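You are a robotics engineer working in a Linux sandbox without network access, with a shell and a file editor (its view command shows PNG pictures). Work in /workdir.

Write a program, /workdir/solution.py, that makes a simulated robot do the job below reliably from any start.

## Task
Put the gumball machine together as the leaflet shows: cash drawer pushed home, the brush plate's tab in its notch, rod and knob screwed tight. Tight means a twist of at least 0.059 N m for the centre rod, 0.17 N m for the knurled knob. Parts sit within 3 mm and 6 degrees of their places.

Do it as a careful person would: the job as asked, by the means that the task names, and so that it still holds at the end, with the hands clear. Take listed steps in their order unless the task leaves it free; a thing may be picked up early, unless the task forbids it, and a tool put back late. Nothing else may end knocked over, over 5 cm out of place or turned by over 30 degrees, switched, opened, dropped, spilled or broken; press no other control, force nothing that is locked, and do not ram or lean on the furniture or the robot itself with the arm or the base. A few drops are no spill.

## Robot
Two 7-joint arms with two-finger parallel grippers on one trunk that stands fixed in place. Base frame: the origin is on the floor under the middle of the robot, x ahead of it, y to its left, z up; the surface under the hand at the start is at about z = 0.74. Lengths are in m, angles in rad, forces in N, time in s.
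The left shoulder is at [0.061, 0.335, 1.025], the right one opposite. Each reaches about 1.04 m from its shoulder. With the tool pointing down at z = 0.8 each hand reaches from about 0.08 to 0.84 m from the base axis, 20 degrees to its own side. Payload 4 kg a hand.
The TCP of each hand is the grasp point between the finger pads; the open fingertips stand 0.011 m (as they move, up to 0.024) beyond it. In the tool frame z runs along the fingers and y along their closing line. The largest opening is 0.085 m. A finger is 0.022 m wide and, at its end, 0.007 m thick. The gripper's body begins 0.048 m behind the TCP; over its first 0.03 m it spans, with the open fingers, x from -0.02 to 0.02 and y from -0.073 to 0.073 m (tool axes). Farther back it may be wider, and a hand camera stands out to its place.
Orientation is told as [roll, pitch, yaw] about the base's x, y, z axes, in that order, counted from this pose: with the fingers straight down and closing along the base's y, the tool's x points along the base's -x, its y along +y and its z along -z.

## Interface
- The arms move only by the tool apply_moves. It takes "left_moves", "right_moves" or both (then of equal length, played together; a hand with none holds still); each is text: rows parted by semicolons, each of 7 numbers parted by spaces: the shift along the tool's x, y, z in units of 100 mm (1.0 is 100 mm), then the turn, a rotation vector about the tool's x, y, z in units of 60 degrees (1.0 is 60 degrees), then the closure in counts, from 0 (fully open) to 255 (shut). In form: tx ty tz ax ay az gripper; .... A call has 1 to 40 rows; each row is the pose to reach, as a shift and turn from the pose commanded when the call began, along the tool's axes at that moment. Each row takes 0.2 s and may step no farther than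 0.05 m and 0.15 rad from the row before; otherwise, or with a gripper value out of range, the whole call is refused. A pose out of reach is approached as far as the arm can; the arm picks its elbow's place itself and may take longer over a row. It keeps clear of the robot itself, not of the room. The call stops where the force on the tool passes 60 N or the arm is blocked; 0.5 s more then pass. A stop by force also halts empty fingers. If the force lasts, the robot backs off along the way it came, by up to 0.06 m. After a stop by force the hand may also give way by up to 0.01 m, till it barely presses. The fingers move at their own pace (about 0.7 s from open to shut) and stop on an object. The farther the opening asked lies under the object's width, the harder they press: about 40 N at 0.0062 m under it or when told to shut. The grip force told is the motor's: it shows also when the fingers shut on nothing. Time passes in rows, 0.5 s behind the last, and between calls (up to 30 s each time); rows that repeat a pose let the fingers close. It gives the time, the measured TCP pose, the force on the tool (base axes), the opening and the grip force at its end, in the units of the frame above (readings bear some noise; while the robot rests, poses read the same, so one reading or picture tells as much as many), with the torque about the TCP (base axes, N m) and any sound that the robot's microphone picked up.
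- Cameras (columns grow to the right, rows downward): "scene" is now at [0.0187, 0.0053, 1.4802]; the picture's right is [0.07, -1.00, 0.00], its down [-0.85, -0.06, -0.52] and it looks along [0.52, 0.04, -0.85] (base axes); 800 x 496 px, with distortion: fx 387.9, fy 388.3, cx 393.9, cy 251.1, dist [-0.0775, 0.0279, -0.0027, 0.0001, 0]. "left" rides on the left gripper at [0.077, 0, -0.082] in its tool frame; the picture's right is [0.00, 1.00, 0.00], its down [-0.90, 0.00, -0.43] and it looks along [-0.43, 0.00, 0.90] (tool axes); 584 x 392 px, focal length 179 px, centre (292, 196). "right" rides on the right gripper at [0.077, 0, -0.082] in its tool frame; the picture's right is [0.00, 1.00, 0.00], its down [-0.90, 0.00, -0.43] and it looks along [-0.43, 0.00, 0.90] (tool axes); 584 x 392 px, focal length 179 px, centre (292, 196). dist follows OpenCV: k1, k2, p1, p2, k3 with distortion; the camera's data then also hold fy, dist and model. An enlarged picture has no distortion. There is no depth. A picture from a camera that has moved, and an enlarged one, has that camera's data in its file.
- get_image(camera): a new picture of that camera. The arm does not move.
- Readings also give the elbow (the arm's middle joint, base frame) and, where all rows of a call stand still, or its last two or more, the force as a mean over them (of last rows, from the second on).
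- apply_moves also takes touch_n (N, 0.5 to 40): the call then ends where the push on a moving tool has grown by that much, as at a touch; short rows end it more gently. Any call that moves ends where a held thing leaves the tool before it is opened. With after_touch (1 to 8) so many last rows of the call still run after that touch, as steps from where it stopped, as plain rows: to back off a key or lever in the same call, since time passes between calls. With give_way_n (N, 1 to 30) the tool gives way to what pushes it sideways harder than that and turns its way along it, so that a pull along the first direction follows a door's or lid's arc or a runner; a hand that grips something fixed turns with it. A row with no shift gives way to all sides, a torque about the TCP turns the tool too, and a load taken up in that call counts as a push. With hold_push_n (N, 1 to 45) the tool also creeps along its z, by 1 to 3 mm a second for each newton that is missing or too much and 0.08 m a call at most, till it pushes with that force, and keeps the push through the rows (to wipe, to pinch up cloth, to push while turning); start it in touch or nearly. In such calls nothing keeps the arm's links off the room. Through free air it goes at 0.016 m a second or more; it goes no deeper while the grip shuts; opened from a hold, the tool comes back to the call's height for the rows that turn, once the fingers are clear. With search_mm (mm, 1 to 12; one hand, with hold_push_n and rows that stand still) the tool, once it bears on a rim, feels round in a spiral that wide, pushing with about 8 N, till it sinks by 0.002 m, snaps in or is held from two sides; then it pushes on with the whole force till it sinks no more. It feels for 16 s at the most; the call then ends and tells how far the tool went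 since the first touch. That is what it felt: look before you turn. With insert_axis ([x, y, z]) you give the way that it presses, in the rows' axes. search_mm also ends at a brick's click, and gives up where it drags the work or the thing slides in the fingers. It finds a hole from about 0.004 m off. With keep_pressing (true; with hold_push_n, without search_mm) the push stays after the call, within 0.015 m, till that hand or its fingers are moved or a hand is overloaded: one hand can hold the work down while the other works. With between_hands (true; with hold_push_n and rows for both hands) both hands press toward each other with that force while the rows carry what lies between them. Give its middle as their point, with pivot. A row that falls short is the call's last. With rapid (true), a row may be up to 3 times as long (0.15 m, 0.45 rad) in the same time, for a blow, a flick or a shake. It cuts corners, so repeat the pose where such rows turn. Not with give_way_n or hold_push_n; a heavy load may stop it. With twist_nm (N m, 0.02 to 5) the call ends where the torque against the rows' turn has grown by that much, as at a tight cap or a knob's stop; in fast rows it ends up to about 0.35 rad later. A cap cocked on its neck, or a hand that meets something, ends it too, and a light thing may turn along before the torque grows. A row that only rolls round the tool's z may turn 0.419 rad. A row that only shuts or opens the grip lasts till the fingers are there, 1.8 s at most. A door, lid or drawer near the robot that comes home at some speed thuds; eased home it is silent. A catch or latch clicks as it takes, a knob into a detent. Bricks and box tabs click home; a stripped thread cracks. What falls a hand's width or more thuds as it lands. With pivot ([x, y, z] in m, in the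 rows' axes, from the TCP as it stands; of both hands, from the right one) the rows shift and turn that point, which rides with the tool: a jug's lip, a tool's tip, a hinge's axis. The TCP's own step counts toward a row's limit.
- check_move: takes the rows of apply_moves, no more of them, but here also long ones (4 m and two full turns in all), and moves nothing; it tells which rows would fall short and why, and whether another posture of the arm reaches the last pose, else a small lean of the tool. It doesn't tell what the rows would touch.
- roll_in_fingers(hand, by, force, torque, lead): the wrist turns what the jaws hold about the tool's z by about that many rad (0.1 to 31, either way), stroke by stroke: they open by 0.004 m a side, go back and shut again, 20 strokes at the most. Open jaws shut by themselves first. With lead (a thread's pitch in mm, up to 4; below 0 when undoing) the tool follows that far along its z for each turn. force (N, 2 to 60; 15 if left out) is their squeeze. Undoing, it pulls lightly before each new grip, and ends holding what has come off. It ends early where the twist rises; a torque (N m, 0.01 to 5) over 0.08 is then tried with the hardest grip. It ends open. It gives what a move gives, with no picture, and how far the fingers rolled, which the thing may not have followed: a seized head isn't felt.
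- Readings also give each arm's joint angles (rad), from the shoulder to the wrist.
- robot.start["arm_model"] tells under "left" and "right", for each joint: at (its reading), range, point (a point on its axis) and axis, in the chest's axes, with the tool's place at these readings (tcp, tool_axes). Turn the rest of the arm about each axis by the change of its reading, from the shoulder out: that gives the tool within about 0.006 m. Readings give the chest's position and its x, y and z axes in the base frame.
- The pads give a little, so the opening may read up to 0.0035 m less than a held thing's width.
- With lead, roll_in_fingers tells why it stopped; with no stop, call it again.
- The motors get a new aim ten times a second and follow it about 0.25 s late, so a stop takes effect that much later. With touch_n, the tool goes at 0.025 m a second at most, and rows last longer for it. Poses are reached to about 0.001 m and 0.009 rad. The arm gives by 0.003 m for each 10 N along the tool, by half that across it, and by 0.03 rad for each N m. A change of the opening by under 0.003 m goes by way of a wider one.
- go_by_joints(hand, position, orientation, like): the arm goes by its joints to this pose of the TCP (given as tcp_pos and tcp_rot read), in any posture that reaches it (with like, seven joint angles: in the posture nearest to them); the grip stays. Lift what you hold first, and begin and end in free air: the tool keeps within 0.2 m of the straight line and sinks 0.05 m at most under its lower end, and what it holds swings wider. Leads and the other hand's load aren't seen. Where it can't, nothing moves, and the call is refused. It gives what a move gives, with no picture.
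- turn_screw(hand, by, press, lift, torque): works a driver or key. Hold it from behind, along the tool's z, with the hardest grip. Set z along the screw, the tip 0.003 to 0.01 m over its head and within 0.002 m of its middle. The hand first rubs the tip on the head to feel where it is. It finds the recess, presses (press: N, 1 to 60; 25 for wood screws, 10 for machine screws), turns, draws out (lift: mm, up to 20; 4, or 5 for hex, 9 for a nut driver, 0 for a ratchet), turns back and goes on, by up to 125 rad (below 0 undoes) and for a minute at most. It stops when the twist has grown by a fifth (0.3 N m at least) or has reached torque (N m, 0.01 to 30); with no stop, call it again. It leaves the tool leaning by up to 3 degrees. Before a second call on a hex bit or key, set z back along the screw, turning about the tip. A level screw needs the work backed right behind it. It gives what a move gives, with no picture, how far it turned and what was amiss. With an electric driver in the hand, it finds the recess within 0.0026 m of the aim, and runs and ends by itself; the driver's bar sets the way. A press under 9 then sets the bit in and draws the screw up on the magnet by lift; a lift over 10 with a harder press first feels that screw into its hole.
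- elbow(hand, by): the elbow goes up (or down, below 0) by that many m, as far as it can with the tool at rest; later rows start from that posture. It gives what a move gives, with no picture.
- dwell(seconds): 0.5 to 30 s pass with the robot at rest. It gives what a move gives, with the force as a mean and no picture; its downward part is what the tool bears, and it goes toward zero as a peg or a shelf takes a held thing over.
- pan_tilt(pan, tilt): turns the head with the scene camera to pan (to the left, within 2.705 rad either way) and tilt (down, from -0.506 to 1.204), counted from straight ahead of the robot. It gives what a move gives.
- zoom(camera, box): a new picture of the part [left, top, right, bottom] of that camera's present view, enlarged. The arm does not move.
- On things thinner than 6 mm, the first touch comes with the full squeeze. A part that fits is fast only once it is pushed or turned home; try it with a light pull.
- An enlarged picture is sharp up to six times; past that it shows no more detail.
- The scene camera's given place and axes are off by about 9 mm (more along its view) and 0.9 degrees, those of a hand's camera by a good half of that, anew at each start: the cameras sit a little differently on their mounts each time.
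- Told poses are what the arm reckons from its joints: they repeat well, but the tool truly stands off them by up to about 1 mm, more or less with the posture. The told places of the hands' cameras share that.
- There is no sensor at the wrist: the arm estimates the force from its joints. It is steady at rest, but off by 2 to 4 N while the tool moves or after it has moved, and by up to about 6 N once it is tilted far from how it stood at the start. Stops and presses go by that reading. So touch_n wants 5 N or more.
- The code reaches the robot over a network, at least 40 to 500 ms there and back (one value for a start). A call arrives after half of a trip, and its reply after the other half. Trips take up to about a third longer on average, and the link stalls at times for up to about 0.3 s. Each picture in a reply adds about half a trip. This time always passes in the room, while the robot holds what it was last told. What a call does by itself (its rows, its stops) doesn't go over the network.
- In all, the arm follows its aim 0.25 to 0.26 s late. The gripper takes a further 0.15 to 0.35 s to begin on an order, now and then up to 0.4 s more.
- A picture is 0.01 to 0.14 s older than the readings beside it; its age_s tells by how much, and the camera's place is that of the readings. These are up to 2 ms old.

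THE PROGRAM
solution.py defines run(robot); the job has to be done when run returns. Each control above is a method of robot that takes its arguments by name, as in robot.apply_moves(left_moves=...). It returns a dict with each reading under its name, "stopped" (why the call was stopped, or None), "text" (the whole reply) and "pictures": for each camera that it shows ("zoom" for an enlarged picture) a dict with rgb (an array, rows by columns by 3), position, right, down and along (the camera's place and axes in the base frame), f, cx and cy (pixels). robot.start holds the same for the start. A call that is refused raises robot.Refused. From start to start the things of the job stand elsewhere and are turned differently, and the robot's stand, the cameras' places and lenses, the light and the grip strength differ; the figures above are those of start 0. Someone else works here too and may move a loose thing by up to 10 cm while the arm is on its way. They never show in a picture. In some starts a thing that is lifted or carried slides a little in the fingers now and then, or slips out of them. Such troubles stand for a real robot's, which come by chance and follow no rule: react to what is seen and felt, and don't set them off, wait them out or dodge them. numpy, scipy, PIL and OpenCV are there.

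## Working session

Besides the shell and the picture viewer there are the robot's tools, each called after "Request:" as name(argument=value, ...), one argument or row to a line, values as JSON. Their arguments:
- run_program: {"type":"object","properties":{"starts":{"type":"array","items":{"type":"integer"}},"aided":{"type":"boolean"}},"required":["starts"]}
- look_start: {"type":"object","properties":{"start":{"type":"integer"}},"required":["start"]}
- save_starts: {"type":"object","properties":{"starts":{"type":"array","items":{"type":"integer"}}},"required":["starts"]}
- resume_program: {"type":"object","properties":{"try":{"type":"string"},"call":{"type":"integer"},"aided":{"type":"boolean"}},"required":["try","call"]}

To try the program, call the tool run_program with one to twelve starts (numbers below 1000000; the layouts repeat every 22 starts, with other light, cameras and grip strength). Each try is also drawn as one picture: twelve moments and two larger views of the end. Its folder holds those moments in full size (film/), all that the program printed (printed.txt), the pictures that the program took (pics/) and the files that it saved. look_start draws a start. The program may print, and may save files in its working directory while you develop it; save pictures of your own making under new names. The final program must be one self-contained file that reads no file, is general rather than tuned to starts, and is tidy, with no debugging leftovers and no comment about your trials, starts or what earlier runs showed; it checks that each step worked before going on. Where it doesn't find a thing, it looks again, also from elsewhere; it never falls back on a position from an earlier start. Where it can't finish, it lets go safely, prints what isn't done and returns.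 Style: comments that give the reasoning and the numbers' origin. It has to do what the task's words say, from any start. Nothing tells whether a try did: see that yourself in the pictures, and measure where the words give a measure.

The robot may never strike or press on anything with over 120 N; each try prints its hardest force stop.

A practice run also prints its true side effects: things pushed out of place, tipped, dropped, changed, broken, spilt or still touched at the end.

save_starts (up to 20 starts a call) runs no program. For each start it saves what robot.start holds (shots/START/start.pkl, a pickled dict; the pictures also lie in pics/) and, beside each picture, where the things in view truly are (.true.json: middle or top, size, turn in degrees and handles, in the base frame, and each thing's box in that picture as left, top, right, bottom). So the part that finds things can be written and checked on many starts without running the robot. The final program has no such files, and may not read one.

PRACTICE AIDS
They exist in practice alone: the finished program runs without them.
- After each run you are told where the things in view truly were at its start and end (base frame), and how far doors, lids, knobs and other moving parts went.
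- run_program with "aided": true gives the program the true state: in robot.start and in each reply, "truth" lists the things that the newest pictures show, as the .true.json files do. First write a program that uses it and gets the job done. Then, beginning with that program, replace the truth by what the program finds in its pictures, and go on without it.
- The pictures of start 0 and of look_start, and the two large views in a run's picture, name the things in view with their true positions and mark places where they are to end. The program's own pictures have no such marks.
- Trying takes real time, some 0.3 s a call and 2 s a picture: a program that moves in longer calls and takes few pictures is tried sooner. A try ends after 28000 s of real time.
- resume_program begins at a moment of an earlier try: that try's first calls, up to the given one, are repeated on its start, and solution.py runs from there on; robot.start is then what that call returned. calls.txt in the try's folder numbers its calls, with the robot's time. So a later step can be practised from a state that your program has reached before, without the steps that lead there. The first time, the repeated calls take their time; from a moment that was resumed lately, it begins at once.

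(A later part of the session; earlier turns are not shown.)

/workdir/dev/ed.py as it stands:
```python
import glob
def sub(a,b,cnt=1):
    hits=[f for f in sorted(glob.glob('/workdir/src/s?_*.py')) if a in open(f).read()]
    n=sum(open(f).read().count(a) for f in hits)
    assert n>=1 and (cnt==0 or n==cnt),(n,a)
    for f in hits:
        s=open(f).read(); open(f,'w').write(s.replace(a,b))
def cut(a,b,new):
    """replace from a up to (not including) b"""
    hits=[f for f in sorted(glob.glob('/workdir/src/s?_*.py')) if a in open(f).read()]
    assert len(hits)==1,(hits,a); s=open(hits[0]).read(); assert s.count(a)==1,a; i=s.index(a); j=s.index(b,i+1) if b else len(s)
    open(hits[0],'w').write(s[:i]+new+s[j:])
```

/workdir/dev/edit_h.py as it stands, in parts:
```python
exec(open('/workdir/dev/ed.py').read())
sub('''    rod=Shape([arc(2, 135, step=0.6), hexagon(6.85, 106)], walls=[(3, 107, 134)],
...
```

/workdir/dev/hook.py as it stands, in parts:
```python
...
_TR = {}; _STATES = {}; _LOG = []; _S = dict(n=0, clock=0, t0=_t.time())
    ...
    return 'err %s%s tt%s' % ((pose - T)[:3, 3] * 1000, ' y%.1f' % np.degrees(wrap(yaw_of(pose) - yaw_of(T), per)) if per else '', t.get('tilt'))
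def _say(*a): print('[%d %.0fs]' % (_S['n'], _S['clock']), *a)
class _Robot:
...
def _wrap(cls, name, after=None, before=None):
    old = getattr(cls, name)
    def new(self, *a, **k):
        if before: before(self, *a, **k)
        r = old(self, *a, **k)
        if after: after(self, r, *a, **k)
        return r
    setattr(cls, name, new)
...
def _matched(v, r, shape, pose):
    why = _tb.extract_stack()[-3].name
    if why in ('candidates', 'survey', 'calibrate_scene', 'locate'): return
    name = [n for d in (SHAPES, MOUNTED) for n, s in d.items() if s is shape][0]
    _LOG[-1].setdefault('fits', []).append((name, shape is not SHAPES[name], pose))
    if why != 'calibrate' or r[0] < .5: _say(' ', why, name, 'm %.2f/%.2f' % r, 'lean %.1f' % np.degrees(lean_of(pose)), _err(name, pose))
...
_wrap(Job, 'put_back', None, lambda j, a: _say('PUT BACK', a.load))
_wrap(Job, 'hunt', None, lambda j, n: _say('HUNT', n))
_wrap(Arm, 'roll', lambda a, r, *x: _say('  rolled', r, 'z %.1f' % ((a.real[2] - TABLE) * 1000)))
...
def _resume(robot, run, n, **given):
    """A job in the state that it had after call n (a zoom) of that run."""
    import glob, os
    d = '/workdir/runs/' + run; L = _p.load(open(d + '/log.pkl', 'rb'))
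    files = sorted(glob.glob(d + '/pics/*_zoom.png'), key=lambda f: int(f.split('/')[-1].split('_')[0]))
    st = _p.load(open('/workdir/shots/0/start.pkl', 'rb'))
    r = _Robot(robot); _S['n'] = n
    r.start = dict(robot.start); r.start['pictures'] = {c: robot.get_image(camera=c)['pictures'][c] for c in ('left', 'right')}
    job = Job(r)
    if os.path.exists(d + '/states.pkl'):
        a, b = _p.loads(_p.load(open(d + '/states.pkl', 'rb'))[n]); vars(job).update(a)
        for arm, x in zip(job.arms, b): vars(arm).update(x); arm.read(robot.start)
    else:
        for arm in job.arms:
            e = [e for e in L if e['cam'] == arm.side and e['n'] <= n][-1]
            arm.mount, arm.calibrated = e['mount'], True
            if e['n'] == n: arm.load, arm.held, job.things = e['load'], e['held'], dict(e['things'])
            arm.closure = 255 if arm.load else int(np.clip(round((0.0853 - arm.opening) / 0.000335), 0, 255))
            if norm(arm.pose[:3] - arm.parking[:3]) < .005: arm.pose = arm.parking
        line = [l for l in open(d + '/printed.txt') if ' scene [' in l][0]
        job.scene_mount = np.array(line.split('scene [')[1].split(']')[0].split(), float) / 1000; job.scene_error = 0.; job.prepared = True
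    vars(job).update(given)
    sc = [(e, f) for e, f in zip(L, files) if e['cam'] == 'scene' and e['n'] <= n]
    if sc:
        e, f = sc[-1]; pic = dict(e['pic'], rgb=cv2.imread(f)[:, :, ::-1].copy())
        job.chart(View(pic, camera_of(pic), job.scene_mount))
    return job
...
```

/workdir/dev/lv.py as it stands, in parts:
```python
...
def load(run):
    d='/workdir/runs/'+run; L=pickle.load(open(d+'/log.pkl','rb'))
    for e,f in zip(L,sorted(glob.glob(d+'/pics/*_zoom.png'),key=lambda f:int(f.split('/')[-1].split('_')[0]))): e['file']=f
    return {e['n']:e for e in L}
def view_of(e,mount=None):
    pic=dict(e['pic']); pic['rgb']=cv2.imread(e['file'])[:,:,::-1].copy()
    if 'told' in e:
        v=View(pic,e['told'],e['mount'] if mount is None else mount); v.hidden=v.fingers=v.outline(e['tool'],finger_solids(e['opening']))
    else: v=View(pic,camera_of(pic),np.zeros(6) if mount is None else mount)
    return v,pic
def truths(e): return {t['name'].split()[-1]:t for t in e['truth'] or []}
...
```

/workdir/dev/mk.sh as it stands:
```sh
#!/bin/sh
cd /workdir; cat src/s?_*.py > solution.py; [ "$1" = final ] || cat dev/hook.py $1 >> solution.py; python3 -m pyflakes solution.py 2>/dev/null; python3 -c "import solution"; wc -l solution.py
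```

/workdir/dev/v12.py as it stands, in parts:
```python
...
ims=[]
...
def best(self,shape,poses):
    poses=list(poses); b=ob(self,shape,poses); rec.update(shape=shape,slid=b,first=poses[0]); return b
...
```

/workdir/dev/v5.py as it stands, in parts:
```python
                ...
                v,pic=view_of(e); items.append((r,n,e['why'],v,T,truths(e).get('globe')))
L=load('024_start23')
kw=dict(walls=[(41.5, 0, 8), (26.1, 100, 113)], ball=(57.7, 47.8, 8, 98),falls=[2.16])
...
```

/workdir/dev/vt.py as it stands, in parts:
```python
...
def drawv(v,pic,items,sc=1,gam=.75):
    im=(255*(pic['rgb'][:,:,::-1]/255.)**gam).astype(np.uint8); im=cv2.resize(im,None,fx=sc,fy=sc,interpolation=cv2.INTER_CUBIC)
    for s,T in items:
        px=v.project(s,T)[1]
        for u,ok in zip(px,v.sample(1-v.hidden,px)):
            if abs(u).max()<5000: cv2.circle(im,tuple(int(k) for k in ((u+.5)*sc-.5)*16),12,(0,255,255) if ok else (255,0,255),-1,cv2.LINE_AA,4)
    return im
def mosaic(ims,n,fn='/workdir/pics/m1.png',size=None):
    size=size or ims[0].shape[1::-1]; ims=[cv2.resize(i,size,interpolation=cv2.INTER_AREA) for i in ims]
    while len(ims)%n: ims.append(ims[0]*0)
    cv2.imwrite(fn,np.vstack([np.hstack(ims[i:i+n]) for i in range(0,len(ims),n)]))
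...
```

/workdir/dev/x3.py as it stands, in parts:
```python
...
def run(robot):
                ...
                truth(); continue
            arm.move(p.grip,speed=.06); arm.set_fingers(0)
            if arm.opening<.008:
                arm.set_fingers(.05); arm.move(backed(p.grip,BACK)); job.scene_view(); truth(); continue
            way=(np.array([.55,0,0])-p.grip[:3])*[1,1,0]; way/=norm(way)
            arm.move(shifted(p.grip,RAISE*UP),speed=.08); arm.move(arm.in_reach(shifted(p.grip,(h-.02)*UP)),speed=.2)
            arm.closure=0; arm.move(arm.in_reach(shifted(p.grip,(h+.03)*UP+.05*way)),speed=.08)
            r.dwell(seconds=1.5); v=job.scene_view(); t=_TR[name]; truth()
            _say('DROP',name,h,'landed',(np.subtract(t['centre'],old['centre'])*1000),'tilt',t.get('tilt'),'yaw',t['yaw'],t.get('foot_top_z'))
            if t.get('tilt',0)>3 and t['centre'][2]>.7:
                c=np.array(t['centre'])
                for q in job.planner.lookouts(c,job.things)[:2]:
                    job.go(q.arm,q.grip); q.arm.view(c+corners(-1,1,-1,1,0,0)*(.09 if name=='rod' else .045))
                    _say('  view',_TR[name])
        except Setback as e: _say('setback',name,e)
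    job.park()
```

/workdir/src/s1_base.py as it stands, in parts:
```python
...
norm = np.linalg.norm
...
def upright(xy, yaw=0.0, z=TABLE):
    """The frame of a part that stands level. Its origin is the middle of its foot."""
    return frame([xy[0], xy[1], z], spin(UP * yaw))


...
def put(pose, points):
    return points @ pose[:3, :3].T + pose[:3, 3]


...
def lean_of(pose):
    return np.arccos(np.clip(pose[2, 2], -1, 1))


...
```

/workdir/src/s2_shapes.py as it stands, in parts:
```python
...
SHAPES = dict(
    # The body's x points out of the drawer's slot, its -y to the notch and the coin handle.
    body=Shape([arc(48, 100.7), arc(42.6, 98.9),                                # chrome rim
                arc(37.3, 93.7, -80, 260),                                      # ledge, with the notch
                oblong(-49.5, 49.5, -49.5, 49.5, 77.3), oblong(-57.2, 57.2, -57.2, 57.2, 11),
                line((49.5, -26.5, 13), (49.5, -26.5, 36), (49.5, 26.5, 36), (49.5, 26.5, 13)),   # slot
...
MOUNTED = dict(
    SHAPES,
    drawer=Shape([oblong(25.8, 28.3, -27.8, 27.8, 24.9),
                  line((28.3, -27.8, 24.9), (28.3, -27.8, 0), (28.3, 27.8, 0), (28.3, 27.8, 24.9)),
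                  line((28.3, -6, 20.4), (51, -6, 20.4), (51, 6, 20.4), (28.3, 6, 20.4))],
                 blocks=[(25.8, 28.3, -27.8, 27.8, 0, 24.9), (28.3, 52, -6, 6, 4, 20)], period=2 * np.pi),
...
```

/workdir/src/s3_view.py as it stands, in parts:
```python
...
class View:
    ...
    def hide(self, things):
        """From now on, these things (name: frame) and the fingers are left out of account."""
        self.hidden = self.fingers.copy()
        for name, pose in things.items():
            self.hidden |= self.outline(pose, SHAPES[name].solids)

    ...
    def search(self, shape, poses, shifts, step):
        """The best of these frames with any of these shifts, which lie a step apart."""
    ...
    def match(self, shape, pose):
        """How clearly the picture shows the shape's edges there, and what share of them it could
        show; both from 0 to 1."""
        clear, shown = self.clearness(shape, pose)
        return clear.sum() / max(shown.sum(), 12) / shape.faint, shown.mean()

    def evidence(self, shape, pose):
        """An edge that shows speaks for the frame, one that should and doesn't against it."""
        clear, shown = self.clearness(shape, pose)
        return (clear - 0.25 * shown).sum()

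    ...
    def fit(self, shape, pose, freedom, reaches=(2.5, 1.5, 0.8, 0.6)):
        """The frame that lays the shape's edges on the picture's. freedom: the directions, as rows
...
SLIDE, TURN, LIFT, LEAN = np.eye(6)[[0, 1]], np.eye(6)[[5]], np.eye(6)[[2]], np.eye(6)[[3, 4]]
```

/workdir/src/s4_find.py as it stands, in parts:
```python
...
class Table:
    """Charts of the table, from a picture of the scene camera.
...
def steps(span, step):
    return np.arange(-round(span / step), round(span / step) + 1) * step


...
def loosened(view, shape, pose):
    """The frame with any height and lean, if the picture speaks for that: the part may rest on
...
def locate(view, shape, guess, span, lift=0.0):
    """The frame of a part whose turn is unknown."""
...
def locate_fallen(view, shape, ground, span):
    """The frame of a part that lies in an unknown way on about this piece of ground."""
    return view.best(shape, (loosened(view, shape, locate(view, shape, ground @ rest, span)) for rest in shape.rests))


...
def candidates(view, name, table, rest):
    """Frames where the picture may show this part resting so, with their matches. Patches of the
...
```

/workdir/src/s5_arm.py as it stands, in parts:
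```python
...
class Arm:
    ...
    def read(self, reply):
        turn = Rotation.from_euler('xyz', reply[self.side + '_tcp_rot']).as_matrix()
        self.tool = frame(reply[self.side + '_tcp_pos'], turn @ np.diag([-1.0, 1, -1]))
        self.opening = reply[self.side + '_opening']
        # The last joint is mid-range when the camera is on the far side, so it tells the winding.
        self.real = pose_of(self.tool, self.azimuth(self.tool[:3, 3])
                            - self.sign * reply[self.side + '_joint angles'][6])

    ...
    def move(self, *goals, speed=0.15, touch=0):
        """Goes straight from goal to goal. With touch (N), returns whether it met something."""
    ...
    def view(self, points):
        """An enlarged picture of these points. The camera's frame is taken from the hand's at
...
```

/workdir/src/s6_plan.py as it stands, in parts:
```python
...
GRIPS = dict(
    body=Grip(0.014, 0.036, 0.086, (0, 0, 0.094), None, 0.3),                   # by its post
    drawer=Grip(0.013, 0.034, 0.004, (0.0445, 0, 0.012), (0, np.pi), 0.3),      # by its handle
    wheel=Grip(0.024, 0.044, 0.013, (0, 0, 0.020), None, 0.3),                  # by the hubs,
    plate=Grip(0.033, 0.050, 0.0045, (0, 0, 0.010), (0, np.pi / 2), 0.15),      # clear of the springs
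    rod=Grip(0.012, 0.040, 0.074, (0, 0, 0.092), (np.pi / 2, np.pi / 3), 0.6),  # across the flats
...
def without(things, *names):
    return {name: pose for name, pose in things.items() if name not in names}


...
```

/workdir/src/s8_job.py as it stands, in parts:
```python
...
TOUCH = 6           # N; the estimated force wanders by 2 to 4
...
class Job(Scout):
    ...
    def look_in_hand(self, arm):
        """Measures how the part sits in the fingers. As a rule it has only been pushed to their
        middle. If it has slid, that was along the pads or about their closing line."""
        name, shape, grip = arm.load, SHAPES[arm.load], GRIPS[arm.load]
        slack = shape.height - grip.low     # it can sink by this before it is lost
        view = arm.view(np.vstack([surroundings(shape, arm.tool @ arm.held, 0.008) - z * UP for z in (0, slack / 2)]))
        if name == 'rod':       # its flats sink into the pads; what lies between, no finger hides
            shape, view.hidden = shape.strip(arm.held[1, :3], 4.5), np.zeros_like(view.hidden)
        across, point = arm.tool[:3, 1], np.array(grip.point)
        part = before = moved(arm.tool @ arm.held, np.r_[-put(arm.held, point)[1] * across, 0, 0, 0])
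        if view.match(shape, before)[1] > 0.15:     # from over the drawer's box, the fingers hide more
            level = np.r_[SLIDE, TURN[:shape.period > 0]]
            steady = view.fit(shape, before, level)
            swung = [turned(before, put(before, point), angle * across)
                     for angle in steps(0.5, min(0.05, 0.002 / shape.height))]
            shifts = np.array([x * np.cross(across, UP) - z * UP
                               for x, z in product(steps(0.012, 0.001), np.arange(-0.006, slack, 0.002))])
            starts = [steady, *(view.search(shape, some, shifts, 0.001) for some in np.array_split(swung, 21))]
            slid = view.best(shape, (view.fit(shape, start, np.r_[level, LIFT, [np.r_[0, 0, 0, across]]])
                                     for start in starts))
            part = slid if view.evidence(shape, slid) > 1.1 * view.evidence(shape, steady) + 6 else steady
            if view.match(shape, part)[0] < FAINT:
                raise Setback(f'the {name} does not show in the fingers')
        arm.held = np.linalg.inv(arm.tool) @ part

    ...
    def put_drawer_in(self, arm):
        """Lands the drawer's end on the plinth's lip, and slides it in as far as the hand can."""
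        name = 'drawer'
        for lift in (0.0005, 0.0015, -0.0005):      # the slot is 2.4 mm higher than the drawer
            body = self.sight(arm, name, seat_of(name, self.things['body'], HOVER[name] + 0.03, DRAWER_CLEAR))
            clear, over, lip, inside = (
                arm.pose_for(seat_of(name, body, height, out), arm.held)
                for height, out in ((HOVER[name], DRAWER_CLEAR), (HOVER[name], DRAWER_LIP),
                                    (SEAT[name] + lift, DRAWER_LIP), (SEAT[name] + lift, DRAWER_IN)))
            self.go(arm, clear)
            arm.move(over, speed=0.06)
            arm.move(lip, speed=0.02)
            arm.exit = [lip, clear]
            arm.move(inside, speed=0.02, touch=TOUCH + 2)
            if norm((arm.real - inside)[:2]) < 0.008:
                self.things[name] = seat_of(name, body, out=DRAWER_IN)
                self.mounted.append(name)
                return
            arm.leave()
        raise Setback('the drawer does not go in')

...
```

```bash
cd /workdir; cat > /tmp/e.py <<'EOF'
exec(open('/workdir/dev/ed.py').read())
sub("""                               for x, z in product(steps(0.012, 0.001), np.arange(-0.006, slack, 0.002))])
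            starts = [steady, *(view.search(shape, some, shifts, 0.001) for some in np.array_split(swung, 21))]
            slid = view.best(shape, (view.fit(shape, start, np.r_[level, LIFT, [np.r_[0, 0, 0, across]]])
                                     for start in starts))
""","""                               for x, z in product(steps(0.012, 0.001), np.arange(-0.002, slack, 0.002))])
            starts = [steady, *(view.search(shape, some, shifts, 0.001) for some in np.array_split(swung, 21))]
            fits = [view.fit(shape, start, np.r_[level, LIFT, [np.r_[0, 0, 0, across]]]) for start in starts]
            # Nothing slides upward, but for the few mm that a picture leaves open.
            slid = view.best(shape, [steady, *(fit for fit in fits if put(fit - before, point)[2] < 0.003)])
""")
sub("""            arm.move(over, speed=0.06)
            arm.move(lip, speed=0.02)
            arm.exit = [lip, clear]
            arm.move(inside, speed=0.02, touch=TOUCH + 2)
            if norm((arm.real - inside)[:2]) < 0.008:
""","""            arm.exit = [clear]
            if not arm.move(over, speed=0.025, touch=TOUCH + 2):
                arm.move(lip, speed=0.02)
                arm.exit = [lip, clear]
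                arm.move(inside, speed=0.02, touch=TOUCH + 2)
            if norm((arm.real - inside)[:2]) < 0.008:
""")
sub("/ shape.faint, shown.mean()","/ shape.faint, shown.sum() / max(len(shown), 1)")
EOF
python3 /tmp/e.py
python3 - <<'EOF'
s=open('/workdir/dev/hook.py').read()
s=s.replace("""    name = [n for d in (SHAPES, MOUNTED) for n, s in d.items() if s is shape][0]
    _LOG[-1].setdefault('fits', []).append((name, shape is not SHAPES[name], pose))""","""    name = [n for d in (SHAPES, MOUNTED) for n, s in d.items() if s.hull is shape.hull][0]
    _LOG[-1].setdefault('fits', []).append((name, shape.hull is not SHAPES[name].hull, pose))""")
s=s.replace("if why in ('candidates', 'survey', 'calibrate_scene', 'locate'): return","if why in ('candidates', 'sightings', 'calibrate_scene', 'locate'): return")
s=s.replace("job.scene_error = 0.; job.prepared = True","job.scene_error = 0.; job.site = job.things['body']")
s=s.replace("_wrap(Job, 'hunt',","""_wrap(Job, 'doubt', None, lambda j, n, d=None: _say('DOUBT', n, '' if d is None else 'dropped from %s' % (d[:3, 3] * 1000)))
def _fallen(j, r, n, g):
    t = _TR.get(n, {})
    _say('  fallen', n, None if r is None else 'mid %s lean %.1f' % (put(r, SHAPES[n].middle) * 1000, np.degrees(lean_of(r))), 'true', np.array(t.get('centre', [0])) * 1000, t.get('tilt'))
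_wrap(Job, 'measure_fallen', _fallen)
def _inhand(j, r, arm):
    _say('  held: grip point at', put(arm.held, np.array(GRIPS[arm.load].point)) * 1000, 'lean %.1f' % np.degrees(lean_of(arm.tool @ arm.held)))
_wrap(Job, 'look_in_hand', _inhand)
_wrap(Job, 'hunt',""")
s=s.replace("def _say(*a): print('[%d %.0fs]' % (_S['n'], _S['clock']), *a)","def _say(*a): print('[%d %.0fs]' % (_S['n'], _S['clock']), *a)")
open('/workdir/dev/hook.py','w').write(s)
EOF
sh dev/mk.sh; cat dev/v12.py; cat dev/v8.py
```

```text
2192 solution.py
exec(open('/workdir/dev/lv.py').read())
np.set_printoptions(precision=1,linewidth=220)
class FA: pass
ims=[]
ob=View.best; rec={}
def best(self,shape,poses):
    poses=list(poses); b=ob(self,shape,poses); rec.update(shape=shape,slid=b,first=poses[0]); return b
View.best=best
for r in sys.argv[1:]:
    L=load(r)
    for n,e in L.items():
        if e.get('why')!='look_in_hand' or not e.get('fits'): continue
        v,pic=view_of(e); nm=e['load']; rec.clear()
        a=FA(); a.load,a.held,a.tool=nm,e['held'],e['tool']; a.view=lambda p:v
        try: Job.__new__(Job).look_in_hand(a)
        except Setback: pass
        if not rec: continue
        S=rec['shape']; U=a.tool@a.held; W=rec['slid']; ang=np.degrees(np.arccos(np.clip(U[:3,2]@W[:3,2],-1,1))); d=norm((U-W)[:3,3])*1000
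        if ang>1.5 or d>1.5:
            print(r,n,nm,'ev %.0f slid %.0f'%(v.evidence(S,U),v.evidence(S,W)),'ang %.1f d %.1f'%(ang,d))
            ims+=[drawv(v,pic,[(S,U)]),drawv(v,pic,[(S,W)])]
mosaic(ims[:12],4,size=(584,392))
exec(open('/workdir/dev/lv.py').read())
np.set_printoptions(precision=1,linewidth=220)
class FA: pass
for r in sys.argv[1:]:
    L=load(r)
    for n,e in L.items():
        if e.get('why')!='look_in_hand' or not e.get('fits') or e['load'] not in __import__('os').environ.get('P',e['load']): continue
        v,pic=view_of(e); nm=e['load']; S=SHAPES[nm]; out=[]
        def go(held):
            v.hidden=v.fingers
            a=FA(); a.load,a.held,a.tool=nm,held,e['tool']; a.view=lambda p:v
            try: Job.__new__(Job).look_in_hand(a)
            except Setback: return None
            return a.held
        t0=time.time(); H=go(e["held"]); t0=time.time()-t0; pt=np.array(GRIPS[nm].point)
        if H is None: print(r,n,nm,'FAIL'); continue
        d=(put(H,pt)-put(e['held'],pt))*1000
        s='%s %d %-6s m %.2f/%.2f y %.1f dx %.1f dz %.1f yaw %.1f|'%(r,n,nm,*v.match(S,e['tool']@H),put(H,pt)[1]*1000,d[0],d[2],np.degrees(wrap(yaw_of(e['tool']@H)-yaw_of(e['tool']@e['held']))))
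        up=e['tool'][2,:3]
        for ang,dz in ((.1,0),(-.06,0),(0,.004),(.2,.003)):
            G=go(moved(turned(H,put(H,pt),np.array([0,ang,0])),np.r_[dz*up,0,0,0]))
            s+=' FAIL' if G is None else ' %.1f/%.1f°'%(norm((G-H)[:3,3])*1000,np.degrees(np.arccos(np.clip(G[:3,2]@H[:3,2],-1,1))))
        print(s,"%.1fs"%t0)
```

```bash
cd /workdir; cat > dev/v14.py <<'EOF'
exec(open('/workdir/dev/lv.py').read())
np.set_printoptions(precision=1,linewidth=220,suppress=True)
M=dict(left=np.array([-2.2,-0.5,9.9,-5.6,-2.3,3.7])/1000,right=np.array([0.3,-1.7,-1.3,-19.2,-3.1,4.2])/1000,scene=np.array([9.3,5.7,11.1,-4.3,9,0.2])/1000)
L=load('024_start23'); ims=[]
for n,name in ((43,'knob'),(47,'knob'),(116,'globe'),(119,'globe')):
    e=L[n]; v,pic=view_of(e,M[e['cam']]); t=truths(e)[name]; S=SHAPES[name]
    t0=time.time(); g=upright(np.array(t['centre'])+[.008,-.011,0]); P=locate_fallen(v,S,g,.03)
    print(n,name,'m %.2f/%.2f'%v.match(S,P),'mid',put(P,S.middle)*1000,'lean %.1f'%np.degrees(lean_of(P)),'true',np.array(t['centre'])*1000,t.get('tilt'),'%.1fs'%(time.time()-t0))
    for rest in S.rests:
        Q=loosened(v,S,locate(v,S,g@rest,.03)); print('    rest %.0f'%np.degrees(lean_of(rest)),'m %.2f/%.2f'%v.match(S,Q),'ev %.1f'%v.evidence(S,Q),'lean %.1f'%np.degrees(lean_of(Q)),put(Q,S.middle)*1000)
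    ims.append(drawv(v,pic,[(S,P)]))
for n,name in ((40,'knob'),(113,'globe')):
    e=L[n]; v,pic=view_of(e,M['scene']); T=truths(e); S=SHAPES[name]
    things={k:upright(t['centre'],np.radians(t['yaw']),t['foot_top_z'][0]) for k,t in T.items() if k in SHAPES}
    tab=Table(v,things); v.hide(without(things,name)); t0=time.time()
    found=sorted([x for rest in S.rests for x in candidates(v,name,tab,rest)],key=lambda x:-x[0])
    print(n,name,'true',np.array(T[name]['centre'])*1000,'%.1fs'%(time.time()-t0))
    for m,P in found[:5]: print('   %.2f'%m,put(P,S.middle)*1000,'lean %.0f'%np.degrees(lean_of(P)))
    ims.append(drawv(v,pic,[(S,found[0][1])]))
mosaic(ims,3,size=(584,392))
EOF
python3 dev/v14.py; python3 dev/v12.py 019_start9 021_start29 021_start22 021_start32; python3 dev/v14.py >/dev/null
```

```text
43 knob m 0.77/1.00 mid [ 572.8 -109.   748.6] lean 180.0 true [ 572. -109.  749.] 180 0.5s
    rest 0 m 0.56/1.00 ev 17.8 lean 0.0 [ 572.8 -109.   748.7]
    rest 90 m 0.22/1.00 ev -1.9 lean 90.0 [ 575.1 -129.8  752.3]
    rest 180 m 0.77/1.00 ev 36.8 lean 180.0 [ 572.8 -109.   748.6]
47 knob m 0.77/1.00 mid [ 572.5 -109.2  748.6] lean 180.0 true [ 572. -109.  749.] 180 0.5s
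    rest 0 m 0.58/1.00 ev 19.4 lean 0.0 [ 572.5 -109.2  748.7]
    rest 90 m 0.15/1.00 ev -6.3 lean 90.0 [ 565.  -129.2  752.3]
    rest 180 m 0.77/1.00 ev 37.6 lean 180.0 [ 572.5 -109.2  748.6]
116 globe m 0.58/0.80 mid [695.4 477.1 793.1] lean 123.8 true [695. 476. 793.] 124 1.2s
    rest 0 m 0.17/0.88 ev -29.5 lean 0.0 [693.3 473.  796.5]
    rest 124 m 0.58/0.80 ev 46.8 lean 123.8 [695.4 477.1 793.1]
119 globe m 0.66/0.92 mid [695.3 476.9 793.1] lean 123.8 true [695. 476. 793.] 124 1.2s
    rest 0 m 0.38/0.95 ev 14.6 lean 17.6 [691.7 471.2 806.5]
    rest 124 m 0.66/0.92 ev 68.6 lean 123.8 [695.3 476.9 793.1]
40 knob true [ 572. -109.  749.] 1.0s
   0.52 [ 574.4 -109.4  748.6] lean 180
   0.50 [ 573.6 -109.3  748.7] lean 0
   0.50 [ 573.6 -109.3  748.7] lean 0
   0.39 [1001.1  283.4  752.3] lean 90
   0.36 [ 576.4 -110.3  752.3] lean 90
113 globe true [695. 476. 793.] 3.8s
   0.59 [694.5 476.7 793.1] lean 124
   0.55 [697.6 470.7 793.1] lean 124
   0.37 [704.8 478.6 796.5] lean 0
   0.36 [654.9 -41.6 793.1] lean 124
   0.33 [707.2 474.5 796.5] lean 0
019_start9 224 rod ev 17 slid 22 ang 0.1 d 1.6
019_start9 306 lid ev 57 slid 61 ang 1.7 d 0.5
019_start9 355 knob ev 11 slid 14 ang 22.9 d 15.2
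019_start9 379 knob ev 13 slid 14 ang 22.1 d 15.2
019_start9 406 knob ev 12 slid 14 ang 1.9 d 3.1
019_start9 433 knob ev 13 slid 14 ang 22.4 d 13.9
019_start9 457 knob ev 13 slid 14 ang 2.5 d 4.4
019_start9 481 knob ev 13 slid 14 ang 22.3 d 14.8
019_start9 505 knob ev 12 slid 14 ang 21.0 d 16.6
019_start9 529 knob ev 13 slid 14 ang 1.9 d 3.5
019_start9 553 knob ev 13 slid 14 ang 2.5 d 4.6
019_start9 577 knob ev 13 slid 13 ang 2.6 d 4.4
019_start9 601 knob ev 12 slid 13 ang 2.5 d 4.3
019_start9 625 knob ev 12 slid 13 ang 1.9 d 3.6
021_start29 211 rod ev 14 slid 16 ang 0.4 d 1.7
021_start29 346 knob ev 14 slid 18 ang 0.5 d 2.1
021_start22 260 lid ev 57 slid 60 ang 1.6 d 1.1
```

Request:
run_program(
  starts=[24,25,26,27],
  aided=true,
)

```text
start 24: the program ran to its end; ended at 1119 s after 307 calls; force stops 0; side effects: none; picture: runs/025_start24/film.png
truly, at the start (base frame, m): gumball machine body middle [0.607, 0.068, 0.797], turned -21.0 degrees; cash drawer middle [0.533, -0.076, 0.752], turned -20.0 degrees; dispensing wheel middle [0.51, 0.217, 0.753], turned -105.0 degrees; brush plate middle [0.596, 0.425, 0.747], turned 30.0 degrees; machine globe middle [0.691, 0.24, 0.796], turned -79.0 degrees; top ring middle [0.558, -0.3, 0.746], turned -35.0 degrees; machine lid middle [0.766, 0.04, 0.753], turned -136.0 degrees; centre rod middle [0.724, -0.157, 0.819], turned -125.0 degrees; knurled knob middle [0.644, -0.219, 0.749], turned -62.0 degrees; peg block middle [0.724, -0.157, 0.753], turned -125.0 degrees; gumball refill carton middle [0.88, -0.315, 0.89], turned -91.0 degrees
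truly, at the end (base frame, m): gumball machine body middle [0.528, 0.049, 0.797], turned -29.0 degrees; cash drawer middle [0.552, 0.042, 0.764], turned -29.0 degrees; dispensing wheel middle [0.532, 0.054, 0.831], turned -121.0 degrees; brush plate middle [0.531, 0.052, 0.836], turned -30.0 degrees; machine globe middle [0.532, 0.054, 0.89], turned -102.0 degrees; top ring middle [0.531, 0.054, 0.944], turned 0.0 degrees; machine lid middle [0.531, 0.054, 0.958], turned -135.0 degrees; centre rod middle [0.531, 0.054, 0.912], turned -50.0 degrees; knurled knob middle [0.531, 0.054, 0.98], turned -126.0 degrees; gumball refill carton middle [0.88, -0.315, 0.89], turned -91.0 degrees; toffee carton middle [0.88, 0.425, 0.89], turned -93.0 degrees
_right globe m 0.74/1.00 lean 0.0 err [0.8 0.7 0. ] tt0
[221 724s] GRASP ring right h 0.07 t 0.00 cost 0.00
[225 733s]   grasp ring m 0.85/1.00 lean 0.0 err [ 0.3 -0.1  0. ] tt0
[228 741s]   opening 59.2
[232 751s]   look_in_hand ring m 0.30/0.86 lean 0.3 err [0.7 0.6 0.3] tt0
[232 751s]   look_in_hand ring m 0.75/0.85 lean 0.3 err [0.  0.1 0.3] tt0
[232 751s]   held: grip point at [-1.7 -0.1 13.6] lean 0.3
[234 753s]   sight rod m 0.74/1.00 lean 0.0 err [ 0.2 -0.   0. ] y-1.6 tt0
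[237 760s]   lowered short -0.3 off [0.1 0.4] F [1.  0.1 1.1]
[239 765s]   lowered short 0.1 off [0.1 0.5] F [0.2 0.5 2.2]
[243 770s]   sits_right ring m 0.71/1.00 lean 0.0 err [-0.2  0.4 -0.5] tt0
[245 776s] ASIDE lid
[245 776s] GRASP lid right h 0.49 t 0.30 cost 0.76
[249 787s]   grasp lid m 0.86/1.00 lean 0.0 err [ 0.  -0.1  0. ] tt0
[252 794s]   opening 20.4
[256 800s]   look_in_hand lid m 0.85/0.70 lean 0.2 err [ 0.  -0.   0.5] tt0
[256 800s]   look_in_hand lid m 0.87/0.70 lean 0.2 err [0.  0.1 0.5] tt0
[256 800s]   held: grip point at [-2.3 -0.1 22.5] lean 0.2
[258 805s]   lowered short 0.1 off [-0.4  1.1] F [ 0.  -0.8  3.8]
[262 815s] GRASP lid left h -0.25 t 0.00 cost 0.00
[266 824s]   grasp lid m 0.84/1.00 lean 0.0 err [0.7 0.2 0. ] tt0
[269 832s]   opening 21.5
[273 841s]   look_in_hand lid m 0.75/0.76 lean 0.3 err [ 0.9 -0.1  0.1] tt0
[273 841s]   look_in_hand lid m 0.77/0.76 lean 0.3 err [ 1.  -0.3  0.1] tt0
[273 841s]   held: grip point at [ 0.1  0.1 20.5] lean 0.3
[275 844s]   sight rod m 0.74/1.00 lean 0.0 err [ 1.2 -0.   0. ] y-0.5 tt0
[277 852s]   lowered short -0.2 off [-0.  -0.1] F [-0.9  0.1  1.9]
[281 857s]   sits_right lid m 0.79/1.00 lean 0.0 err [1.  0.3 0. ] tt0
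[283 862s] GRASP knob right h 0.20 t 0.00 cost 0.00
[287 870s]   grasp knob m 0.68/1.00 lean 0.0 err [0.6 0.3 0. ] tt0
[290 878s]   opening 24.1
[294 887s]   look_in_hand knob m 0.50/0.56 lean 0.3 err [0.1 0.5 0.1] tt0
[294 887s]   look_in_hand knob m 0.61/0.56 lean 0.3 err [-0.1  0.3  0.1] tt0
[294 887s]   held: grip point at [-0.8 -0.1 19.5] lean 0.3
[296 890s]   sight lid m 0.82/1.00 lean 0.0 err [0.2 0.1 0. ] tt0
[298 894s]   lowered short -0.3 off [-0.2  0.2] F [ 2.6 -1.   0.9]
[299 955s]   rolled (13.998, False) z 263.2
[300 1017s]   rolled (13.998, False) z 261.7
[301 1096s]   rolled (9.966, True) z 260.5
[302 1108s]   rolled (0.035, True) z 260.5
[306 1113s]   sits_right knob m 0.64/1.00 lean 0.0 err [0.2 0.1 0. ] tt0
The gumball machine is put together.
[307 1118s] END real 1383s cpu 33s

start 25: the program ran to its end; ended at 1052 s after 317 calls; force stops 0; side effects: none; picture: runs/025_start25/film.png
truly, at the start (base frame, m): gumball machine body middle [0.71, 0.209, 0.797], turned -98.0 degrees; cash drawer middle [0.544, -0.143, 0.752], turned 136.0 degrees; dispensing wheel middle [0.539, 0.271, 0.753], turned -128.0 degrees; brush plate middle [0.482, 0.427, 0.747], turned -4.0 degrees; machine globe middle [0.668, 0.431, 0.796], turned 100.0 degrees; top ring middle [0.76, 0.065, 0.746], turned 74.0 degrees; machine lid middle [0.708, -0.23, 0.753], turned 39.0 degrees; centre rod middle [0.611, -0.02, 0.819], turned -130.0 degrees; knurled knob middle [0.45, 0.124, 0.749], turned -44.0 degrees; toffee carton middle [0.88, 0.475, 0.89], turned -93.0 degrees; peg block middle [0.611, -0.02, 0.753], turned -130.0 degrees; toffee carton middle [0.88, 0.475, 0.79], turned -89.0 degrees
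truly, at the end (base frame, m): gumball machine body middle [0.672, 0.211, 0.797], turned -97.0 degrees; cash drawer middle [0.676, 0.186, 0.764], turned -97.0 degrees; dispensing wheel middle [0.678, 0.21, 0.831], turned -149.0 degrees; brush plate middle [0.675, 0.21, 0.836], turned -97.0 degrees; machine globe middle [0.678, 0.21, 0.89], turned 82.0 degrees; top ring middle [0.678, 0.21, 0.944], turned 115.0 degrees; machine lid middle [0.678, 0.21, 0.958], turned 54.0 degrees; centre rod middle [0.678, 0.21, 0.912], turned -102.0 degrees; knurled knob middle [0.678, 0.21, 0.98], turned -127.0 degrees; gumball refill carton middle [0.88, -0.265, 0.89], turned -91.0 degrees; toffee carton middle [0.88, 0.475, 0.89], turned -93.0 degrees
1.00 lean 0.0 err [ 0.  -0.5  0. ] tt0
[237 696s]   opening 59.3
[241 704s]   look_in_hand ring m 0.27/0.89 lean 0.4 err [-0.   0.4 -3. ] tt1
[241 704s]   look_in_hand ring m 0.75/0.84 lean 1.5 err [-0.7  0.7 -0.6] tt1
[241 704s]   held: grip point at [-1.5 -0.1 12.7] lean 1.5
[243 706s]   sight rod m 0.58/0.95 lean 0.0 err [-0.1  0.1  0. ] y0.7 tt0
[246 712s]   lowered short -0.2 off [ 0.3 -0.1] F [-0.5 -0.5  1. ]
[248 716s]   lowered short -0.6 off [ 0.2 -0.5] F [0.8 0.  3.6]
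[252 720s]   sits_right ring m 0.67/1.00 lean 0.0 err [ 0.2 -0.3 -0.5] tt0
[254 724s] ASIDE lid
[254 724s] GRASP lid right h 0.76 t 0.00 cost 0.25
[258 733s]   grasp lid m 0.87/1.00 lean 0.0 err [1.  0.2 0. ] tt0
[261 740s]   opening 22.1
[265 745s]   look_in_hand lid m 0.82/0.76 lean 0.2 err [0.2 0.6 0.4] tt0
[265 745s]   look_in_hand lid m 0.83/0.76 lean 0.2 err [0.3 0.7 0.4] tt0
[265 745s]   held: grip point at [ 0.3 -0.1 19.9] lean 0.2
[267 750s]   lowered short 0.2 off [-0.5 -0.4] F [0.1 0.4 4.9]
[271 759s] GRASP lid left h -0.76 t 0.00 cost 0.00
[275 768s]   grasp lid m 0.86/1.00 lean 0.0 err [-0.3  0.1  0. ] tt0
[278 775s]   opening 20.3
[282 783s]   look_in_hand lid m 0.76/0.74 lean 0.1 err [0.4 0.1 0. ] tt0
[282 783s]   look_in_hand lid m 0.78/0.74 lean 0.1 err [0.4 0.3 0. ] tt0
[282 783s]   held: grip point at [ 0.8 -0.2 20.2] lean 0.1
[284 785s]   sight rod m 0.57/1.00 lean 0.0 err [-0.1  0.   0. ] y0.2 tt0
[286 792s]   lowered short -0.2 off [0.3 0.3] F [ 1.3 -1.2  2.4]
[290 796s]   sits_right lid m 0.78/1.00 lean 0.0 err [0.2 0.1 0. ] tt0
[292 800s] GRASP knob left h -0.50 t 0.00 cost 0.00
[296 808s]   grasp knob m 0.69/1.00 lean 0.0 err [-0.6 -0.   0. ] tt0
[299 815s]   opening 23.9
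[303 822s]   look_in_hand knob m 0.62/0.54 lean 0.3 err [-0.3 -0.1  0.3] tt1
[303 822s]   look_in_hand knob m 0.65/0.53 lean 0.3 err [-0.2 -0.   0.3] tt1
[303 822s]   held: grip point at [ 0.9 -0.1 18.8] lean 0.3
[305 824s]   sight lid m 0.79/1.00 lean 0.0 err [0.3 0.1 0. ] tt0
[307 828s]   lowered short -0.3 off [-0.3  0.1] F [-0.7 -0.6  1.8]
[308 888s]   rolled (13.998, False) z 262.4
[309 949s]   rolled (13.963, False) z 260.1
[310 1015s]   ! roll_in_fingers it turns too hard, or the strokes slip, at about 0.19 N m []
[310 1015s]   rolled (9.425, False) z 258.0
[311 1032s]   rolled (0.82, True) z 258.2
[312 1044s]   rolled (0.035, True) z 258.3
[316 1048s]   sits_right knob m 0.71/1.00 lean 0.0 err [0.3 0.  0. ] tt0
The gumball machine is put together.
[317 1051s] END real 1339s cpu 36s

start 26: the program ran to its end; ended at 964 s after 376 calls; force stops 0; side effects: none; picture: runs/025_start26/film.png
truly, at the start (base frame, m): gumball machine body middle [0.655, 0.181, 0.797], turned -42.0 degrees; cash drawer middle [0.51, -0.197, 0.752], turned 179.0 degrees; dispensing wheel middle [0.475, 0.222, 0.753], turned -23.0 degrees; brush plate middle [0.489, 0.076, 0.747], turned 106.0 degrees; machine globe middle [0.589, 0.381, 0.796], turned 111.0 degrees; top ring middle [0.457, -0.074, 0.746], turned 100.0 degrees; machine lid middle [0.623, -0.109, 0.753], turned 3.0 degrees; centre rod middle [0.708, -0.138, 0.819], turned -91.0 degrees; knurled knob middle [0.572, 0.003, 0.749], turned -131.0 degrees; peg block middle [0.708, -0.138, 0.753], turned -91.0 degrees; toffee carton middle [0.88, 0.425, 0.89], turned -93.0 degrees
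truly, at the end (base frame, m): gumball machine body middle [0.596, 0.201, 0.797], turned -41.0 degrees; cash drawer middle [0.618, 0.189, 0.764], turned -41.0 degrees; dispensing wheel middle [0.6, 0.205, 0.831], turned 7.0 degrees; brush plate middle [0.598, 0.203, 0.836], turned -41.0 degrees; machine globe middle [0.6, 0.205, 0.89], turned 92.0 degrees; top ring middle [0.6, 0.206, 0.944], turned 133.0 degrees; machine lid middle [0.582, -0.101, 0.753], turned 1.0 degrees; centre rod middle [0.6, 0.205, 0.912], turned -43.0 degrees; knurled knob middle [0.572, 0.003, 0.749], turned -131.0 degrees; gumball refill carton middle [0.88, -0.315, 0.89], turned -91.0 degrees; toffee carton middle [0.88, 0.425, 0.89], turned -93.0 degrees
 1.03/1.00 lean 0.0 err [-0.   0.6  0. ] y0.4 tt0
[224 662s] GRASP globe left h 0.09 t 0.00 cost 0.00
[228 669s]   grasp globe m 0.81/1.00 lean 0.0 err [-0.5  0.1  0. ] tt0
[231 676s]   opening 50.4
[235 683s]   look_in_hand globe m 0.60/0.81 lean 0.1 err [-1.   0.5  0.2] tt0
[235 683s]   look_in_hand globe m 0.71/0.81 lean 0.4 err [-0.7  0.4  0.6] tt0
[235 683s]   held: grip point at [ 1.  -0.  14.1] lean 0.4
[237 686s]   sight body m 0.59/1.00 lean 0.0 err [ 0.1 -0.   0. ] y-0.3 tt0
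[240 695s]   lowered short 0.6 off [0.3 0.6] F [-0.5  0.9  2.7]
[244 700s]   sits_right globe m 0.81/1.00 lean 0.0 err [ 0.5 -0.3  0. ] tt0
[246 704s] GRASP ring left h -0.80 t 0.00 cost 0.00
[250 713s]   grasp ring m 0.83/1.00 lean 0.0 err [0.3 0.5 0. ] tt0
[253 719s]   opening 59.2
[257 728s]   look_in_hand ring m 0.72/0.86 lean 0.2 err [ 0.  -0.3  0.9] tt0
[257 728s]   look_in_hand ring m 0.73/0.85 lean 0.2 err [ 0.1 -0.2  0.9] tt0
[257 728s]   held: grip point at [-0.8 -0.1 13.1] lean 0.2
[259 730s]   sight rod m 0.78/0.93 lean 0.0 err [-0.3  0.6  0. ] y0.6 tt0
[262 736s]   lowered short -0.3 off [ 0.5 -0.6] F [-1.4  1.1  0.6]
[264 740s]   lowered short 0.6 off [0.2 0.2] F [-1.   0.3  5.1]
[268 744s]   sits_right ring m 0.70/1.00 lean 0.0 err [-0.6  0.1 -0.5] tt0
[270 748s] GRASP lid left h -0.67 t 0.15 cost 0.30
[274 757s]   grasp lid m 0.87/1.00 lean 0.0 err [0.2 0.2 0. ] tt0
[277 763s]   opening 22.0
[281 772s]   look_in_hand lid m 0.75/0.74 lean 0.1 err [-0.6  0.3  0.1] tt0
[281 772s]   look_in_hand lid m 0.76/0.73 lean 0.1 err [-0.5  0.3  0.1] tt0
[281 772s]   held: grip point at [-2.  -0.1 21.3] lean 0.1
[283 773s]   sight rod m 0.38/1.00 lean 0.0 err [-0.1  0.6  0. ] y0.6 tt0
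Trying again: the machine is no longer where it was.
[283 773s] DOUBT body 
[283 773s] PUT BACK lid
[287 780s]   look_in_hand lid m 0.76/0.73 lean 0.2 err [-0.4  0.3  0.6] tt0
[287 780s]   look_in_hand lid m 0.77/0.73 lean 0.2 err [-0.3  0.3  0.6] tt0
[287 780s]   held: grip point at [-2.  -0.1 21.3] lean 0.2
[289 793s]   lowered short 0.0 off [ 1.6 -0.4] F [-0.1  1.7  2.5]
[293 802s] HUNT body
[296 807s]   measure rod m 0.28/1.00 lean 0.0 err [0.2 0.3 0. ] y0.2 tt0
[296 807s]   inspected body False 
Trying again: the body is not to be found.
[333 879s] DOUBT body 
[335 883s] HUNT body
[338 888s]   measure rod m 0.31/1.00 lean 0.0 err [-0.   0.7  0. ] y0.3 tt0
[338 888s]   inspected body False 
Giving up: the body is nowhere on the table. Not done: lid, knob.
[376 964s] END real 1093s cpu 46s

start 27: the program ran to its end; ended at 1154 s after 342 calls; force stops 0; side effects: none; picture: runs/025_start27/film.png
truly, at the start (base frame, m): gumball machine body middle [0.57, 0.021, 0.797], turned -62.0 degrees; cash drawer middle [0.554, -0.286, 0.752], turned 130.0 degrees; dispensing wheel middle [0.727, 0.125, 0.753], turned 123.0 degrees; brush plate middle [0.548, 0.173, 0.747], turned 167.0 degrees; machine globe middle [0.685, 0.253, 0.796], turned -88.0 degrees; top ring middle [0.817, -0.007, 0.746], turned -91.0 degrees; machine lid middle [0.75, -0.261, 0.753], turned -95.0 degrees; centre rod middle [0.705, -0.081, 0.819], turned -85.0 degrees; knurled knob middle [0.556, -0.163, 0.749], turned 171.0 degrees; peg block middle [0.705, -0.081, 0.753], turned -85.0 degrees
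truly, at the end (base frame, m): gumball machine body middle [0.533, 0.005, 0.797], turned -62.0 degrees; cash drawer middle [0.549, -0.014, 0.764], turned -62.0 degrees; dispensing wheel middle [0.539, 0.008, 0.831], turned 123.0 degrees; brush plate middle [0.537, 0.007, 0.836], turned -62.0 degrees; machine globe middle [0.538, 0.008, 0.89], turned -115.0 degrees; top ring middle [0.538, 0.007, 0.944], turned -136.0 degrees; machine lid middle [0.538, 0.008, 0.958], turned -84.0 degrees; centre rod middle [0.538, 0.008, 0.912], turned -56.0 degrees; knurled knob middle [0.538, 0.008, 0.98], turned 89.0 degrees; gumball refill carton middle [0.93, -0.315, 0.89], turned -91.0 degrees; toffee carton middle [0.93, 0.425, 0.89], turned -93.0 degrees
 ASIDE ring
[255 770s] GRASP ring left h -0.42 t 0.45 cost 1.12
[259 779s]   grasp ring m 0.84/1.00 lean 0.0 err [ 0.2 -0.1  0. ] tt0
[262 787s]   opening 59.5
[266 792s]   look_in_hand ring m 0.47/0.84 lean 0.1 err [-0.2 -0.2  0.6] tt0
[266 792s]   look_in_hand ring m 0.79/0.83 lean 0.1 err [ 0.2 -0.7  0.6] tt0
[266 792s]   held: grip point at [-2.3  0.  16.9] lean 0.1
[268 797s]   lowered short 0.0 off [0.4 0.2] F [-1.5  0.2  5.2]
[272 806s] GRASP ring left h -0.34 t 0.00 cost 0.00
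[276 814s]   grasp ring m 0.86/1.00 lean 0.0 err [-0.1 -0.5  0. ] tt0
[279 821s]   opening 58.5
[283 829s]   look_in_hand ring m 0.72/0.83 lean 0.1 err [ 0.  -0.4  0.4] tt0
[283 829s]   look_in_hand ring m 0.75/0.83 lean 0.1 err [ 0.1 -0.5  0.4] tt0
[283 829s]   held: grip point at [ 1.   0.  13.3] lean 0.1
[285 831s]   sight rod m 0.78/1.00 lean 0.0 err [ 0.1 -0.5  0. ] y0.1 tt0
[288 838s]   lowered short -0.1 off [-0.  -0.4] F [-1.3  0.2  0.2]
[290 842s]   lowered short 0.3 off [ 0.1 -0.4] F [-1.1  0.6  3.5]
[294 847s]   sits_right ring m 0.66/1.00 lean 0.0 err [-0.2  0.1 -0.5] tt0
[296 852s] GRASP lid right h 0.41 t 0.00 cost 0.00
[300 861s]   grasp lid m 0.86/1.00 lean 0.0 err [0.2 0.2 0. ] tt0
[303 868s]   opening 21.3
[307 878s]   look_in_hand lid m 0.68/0.74 lean 0.1 err [0.4 0.3 0.3] tt0
[307 878s]   look_in_hand lid m 0.79/0.74 lean 0.1 err [0.6 0.5 0.3] tt0
[307 878s]   held: grip point at [ 0.9 -0.  20.1] lean 0.1
[309 880s]   sight rod m 0.78/1.00 lean 0.0 err [ 0.4 -0.4  0. ] y0.5 tt0
[311 887s]   lowered short -0.2 off [-0.   0.5] F [-1.6  0.   4.1]
[315 892s]   sits_right lid m 0.79/1.00 lean 0.0 err [ 0.2 -0.2  0. ] tt0
[317 896s] GRASP knob right h 0.33 t 0.00 cost 0.00
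[321 905s]   grasp knob m 0.71/1.00 lean 0.0 err [0.8 0.6 0. ] tt0
[324 912s]   opening 24.7
[328 919s]   look_in_hand knob m 0.54/0.61 lean 0.4 err [ 0.2 -0.2 -0.1] tt0
[328 919s]   look_in_hand knob m 0.58/0.59 lean 0.4 err [ 0.3 -0.3 -0.1] tt0
[328 919s]   held: grip point at [ 0.4  0.2 19.6] lean 0.4
[330 921s]   sight lid m 0.81/1.00 lean 0.0 err [-0.2 -0.2  0. ] tt0
[332 925s]   lowered short -0.3 off [0.7 0. ] F [1.3 1.3 2.9]
[333 986s]   rolled (13.998, False) z 262.7
[334 1050s]   rolled (13.998, False) z 260.0
[335 1118s]   rolled (10.699, False) z 259.0
[336 1131s]   rolled (0.035, True) z 259.1
[337 1144s]   rolled (0.035, True) z 259.1
[341 1149s]   sits_right knob m 0.67/1.00 lean 0.0 err [ 0.5 -0.2  0. ] tt0
The gumball machine is put together.
[342 1154s] END real 1397s cpu 50s
```

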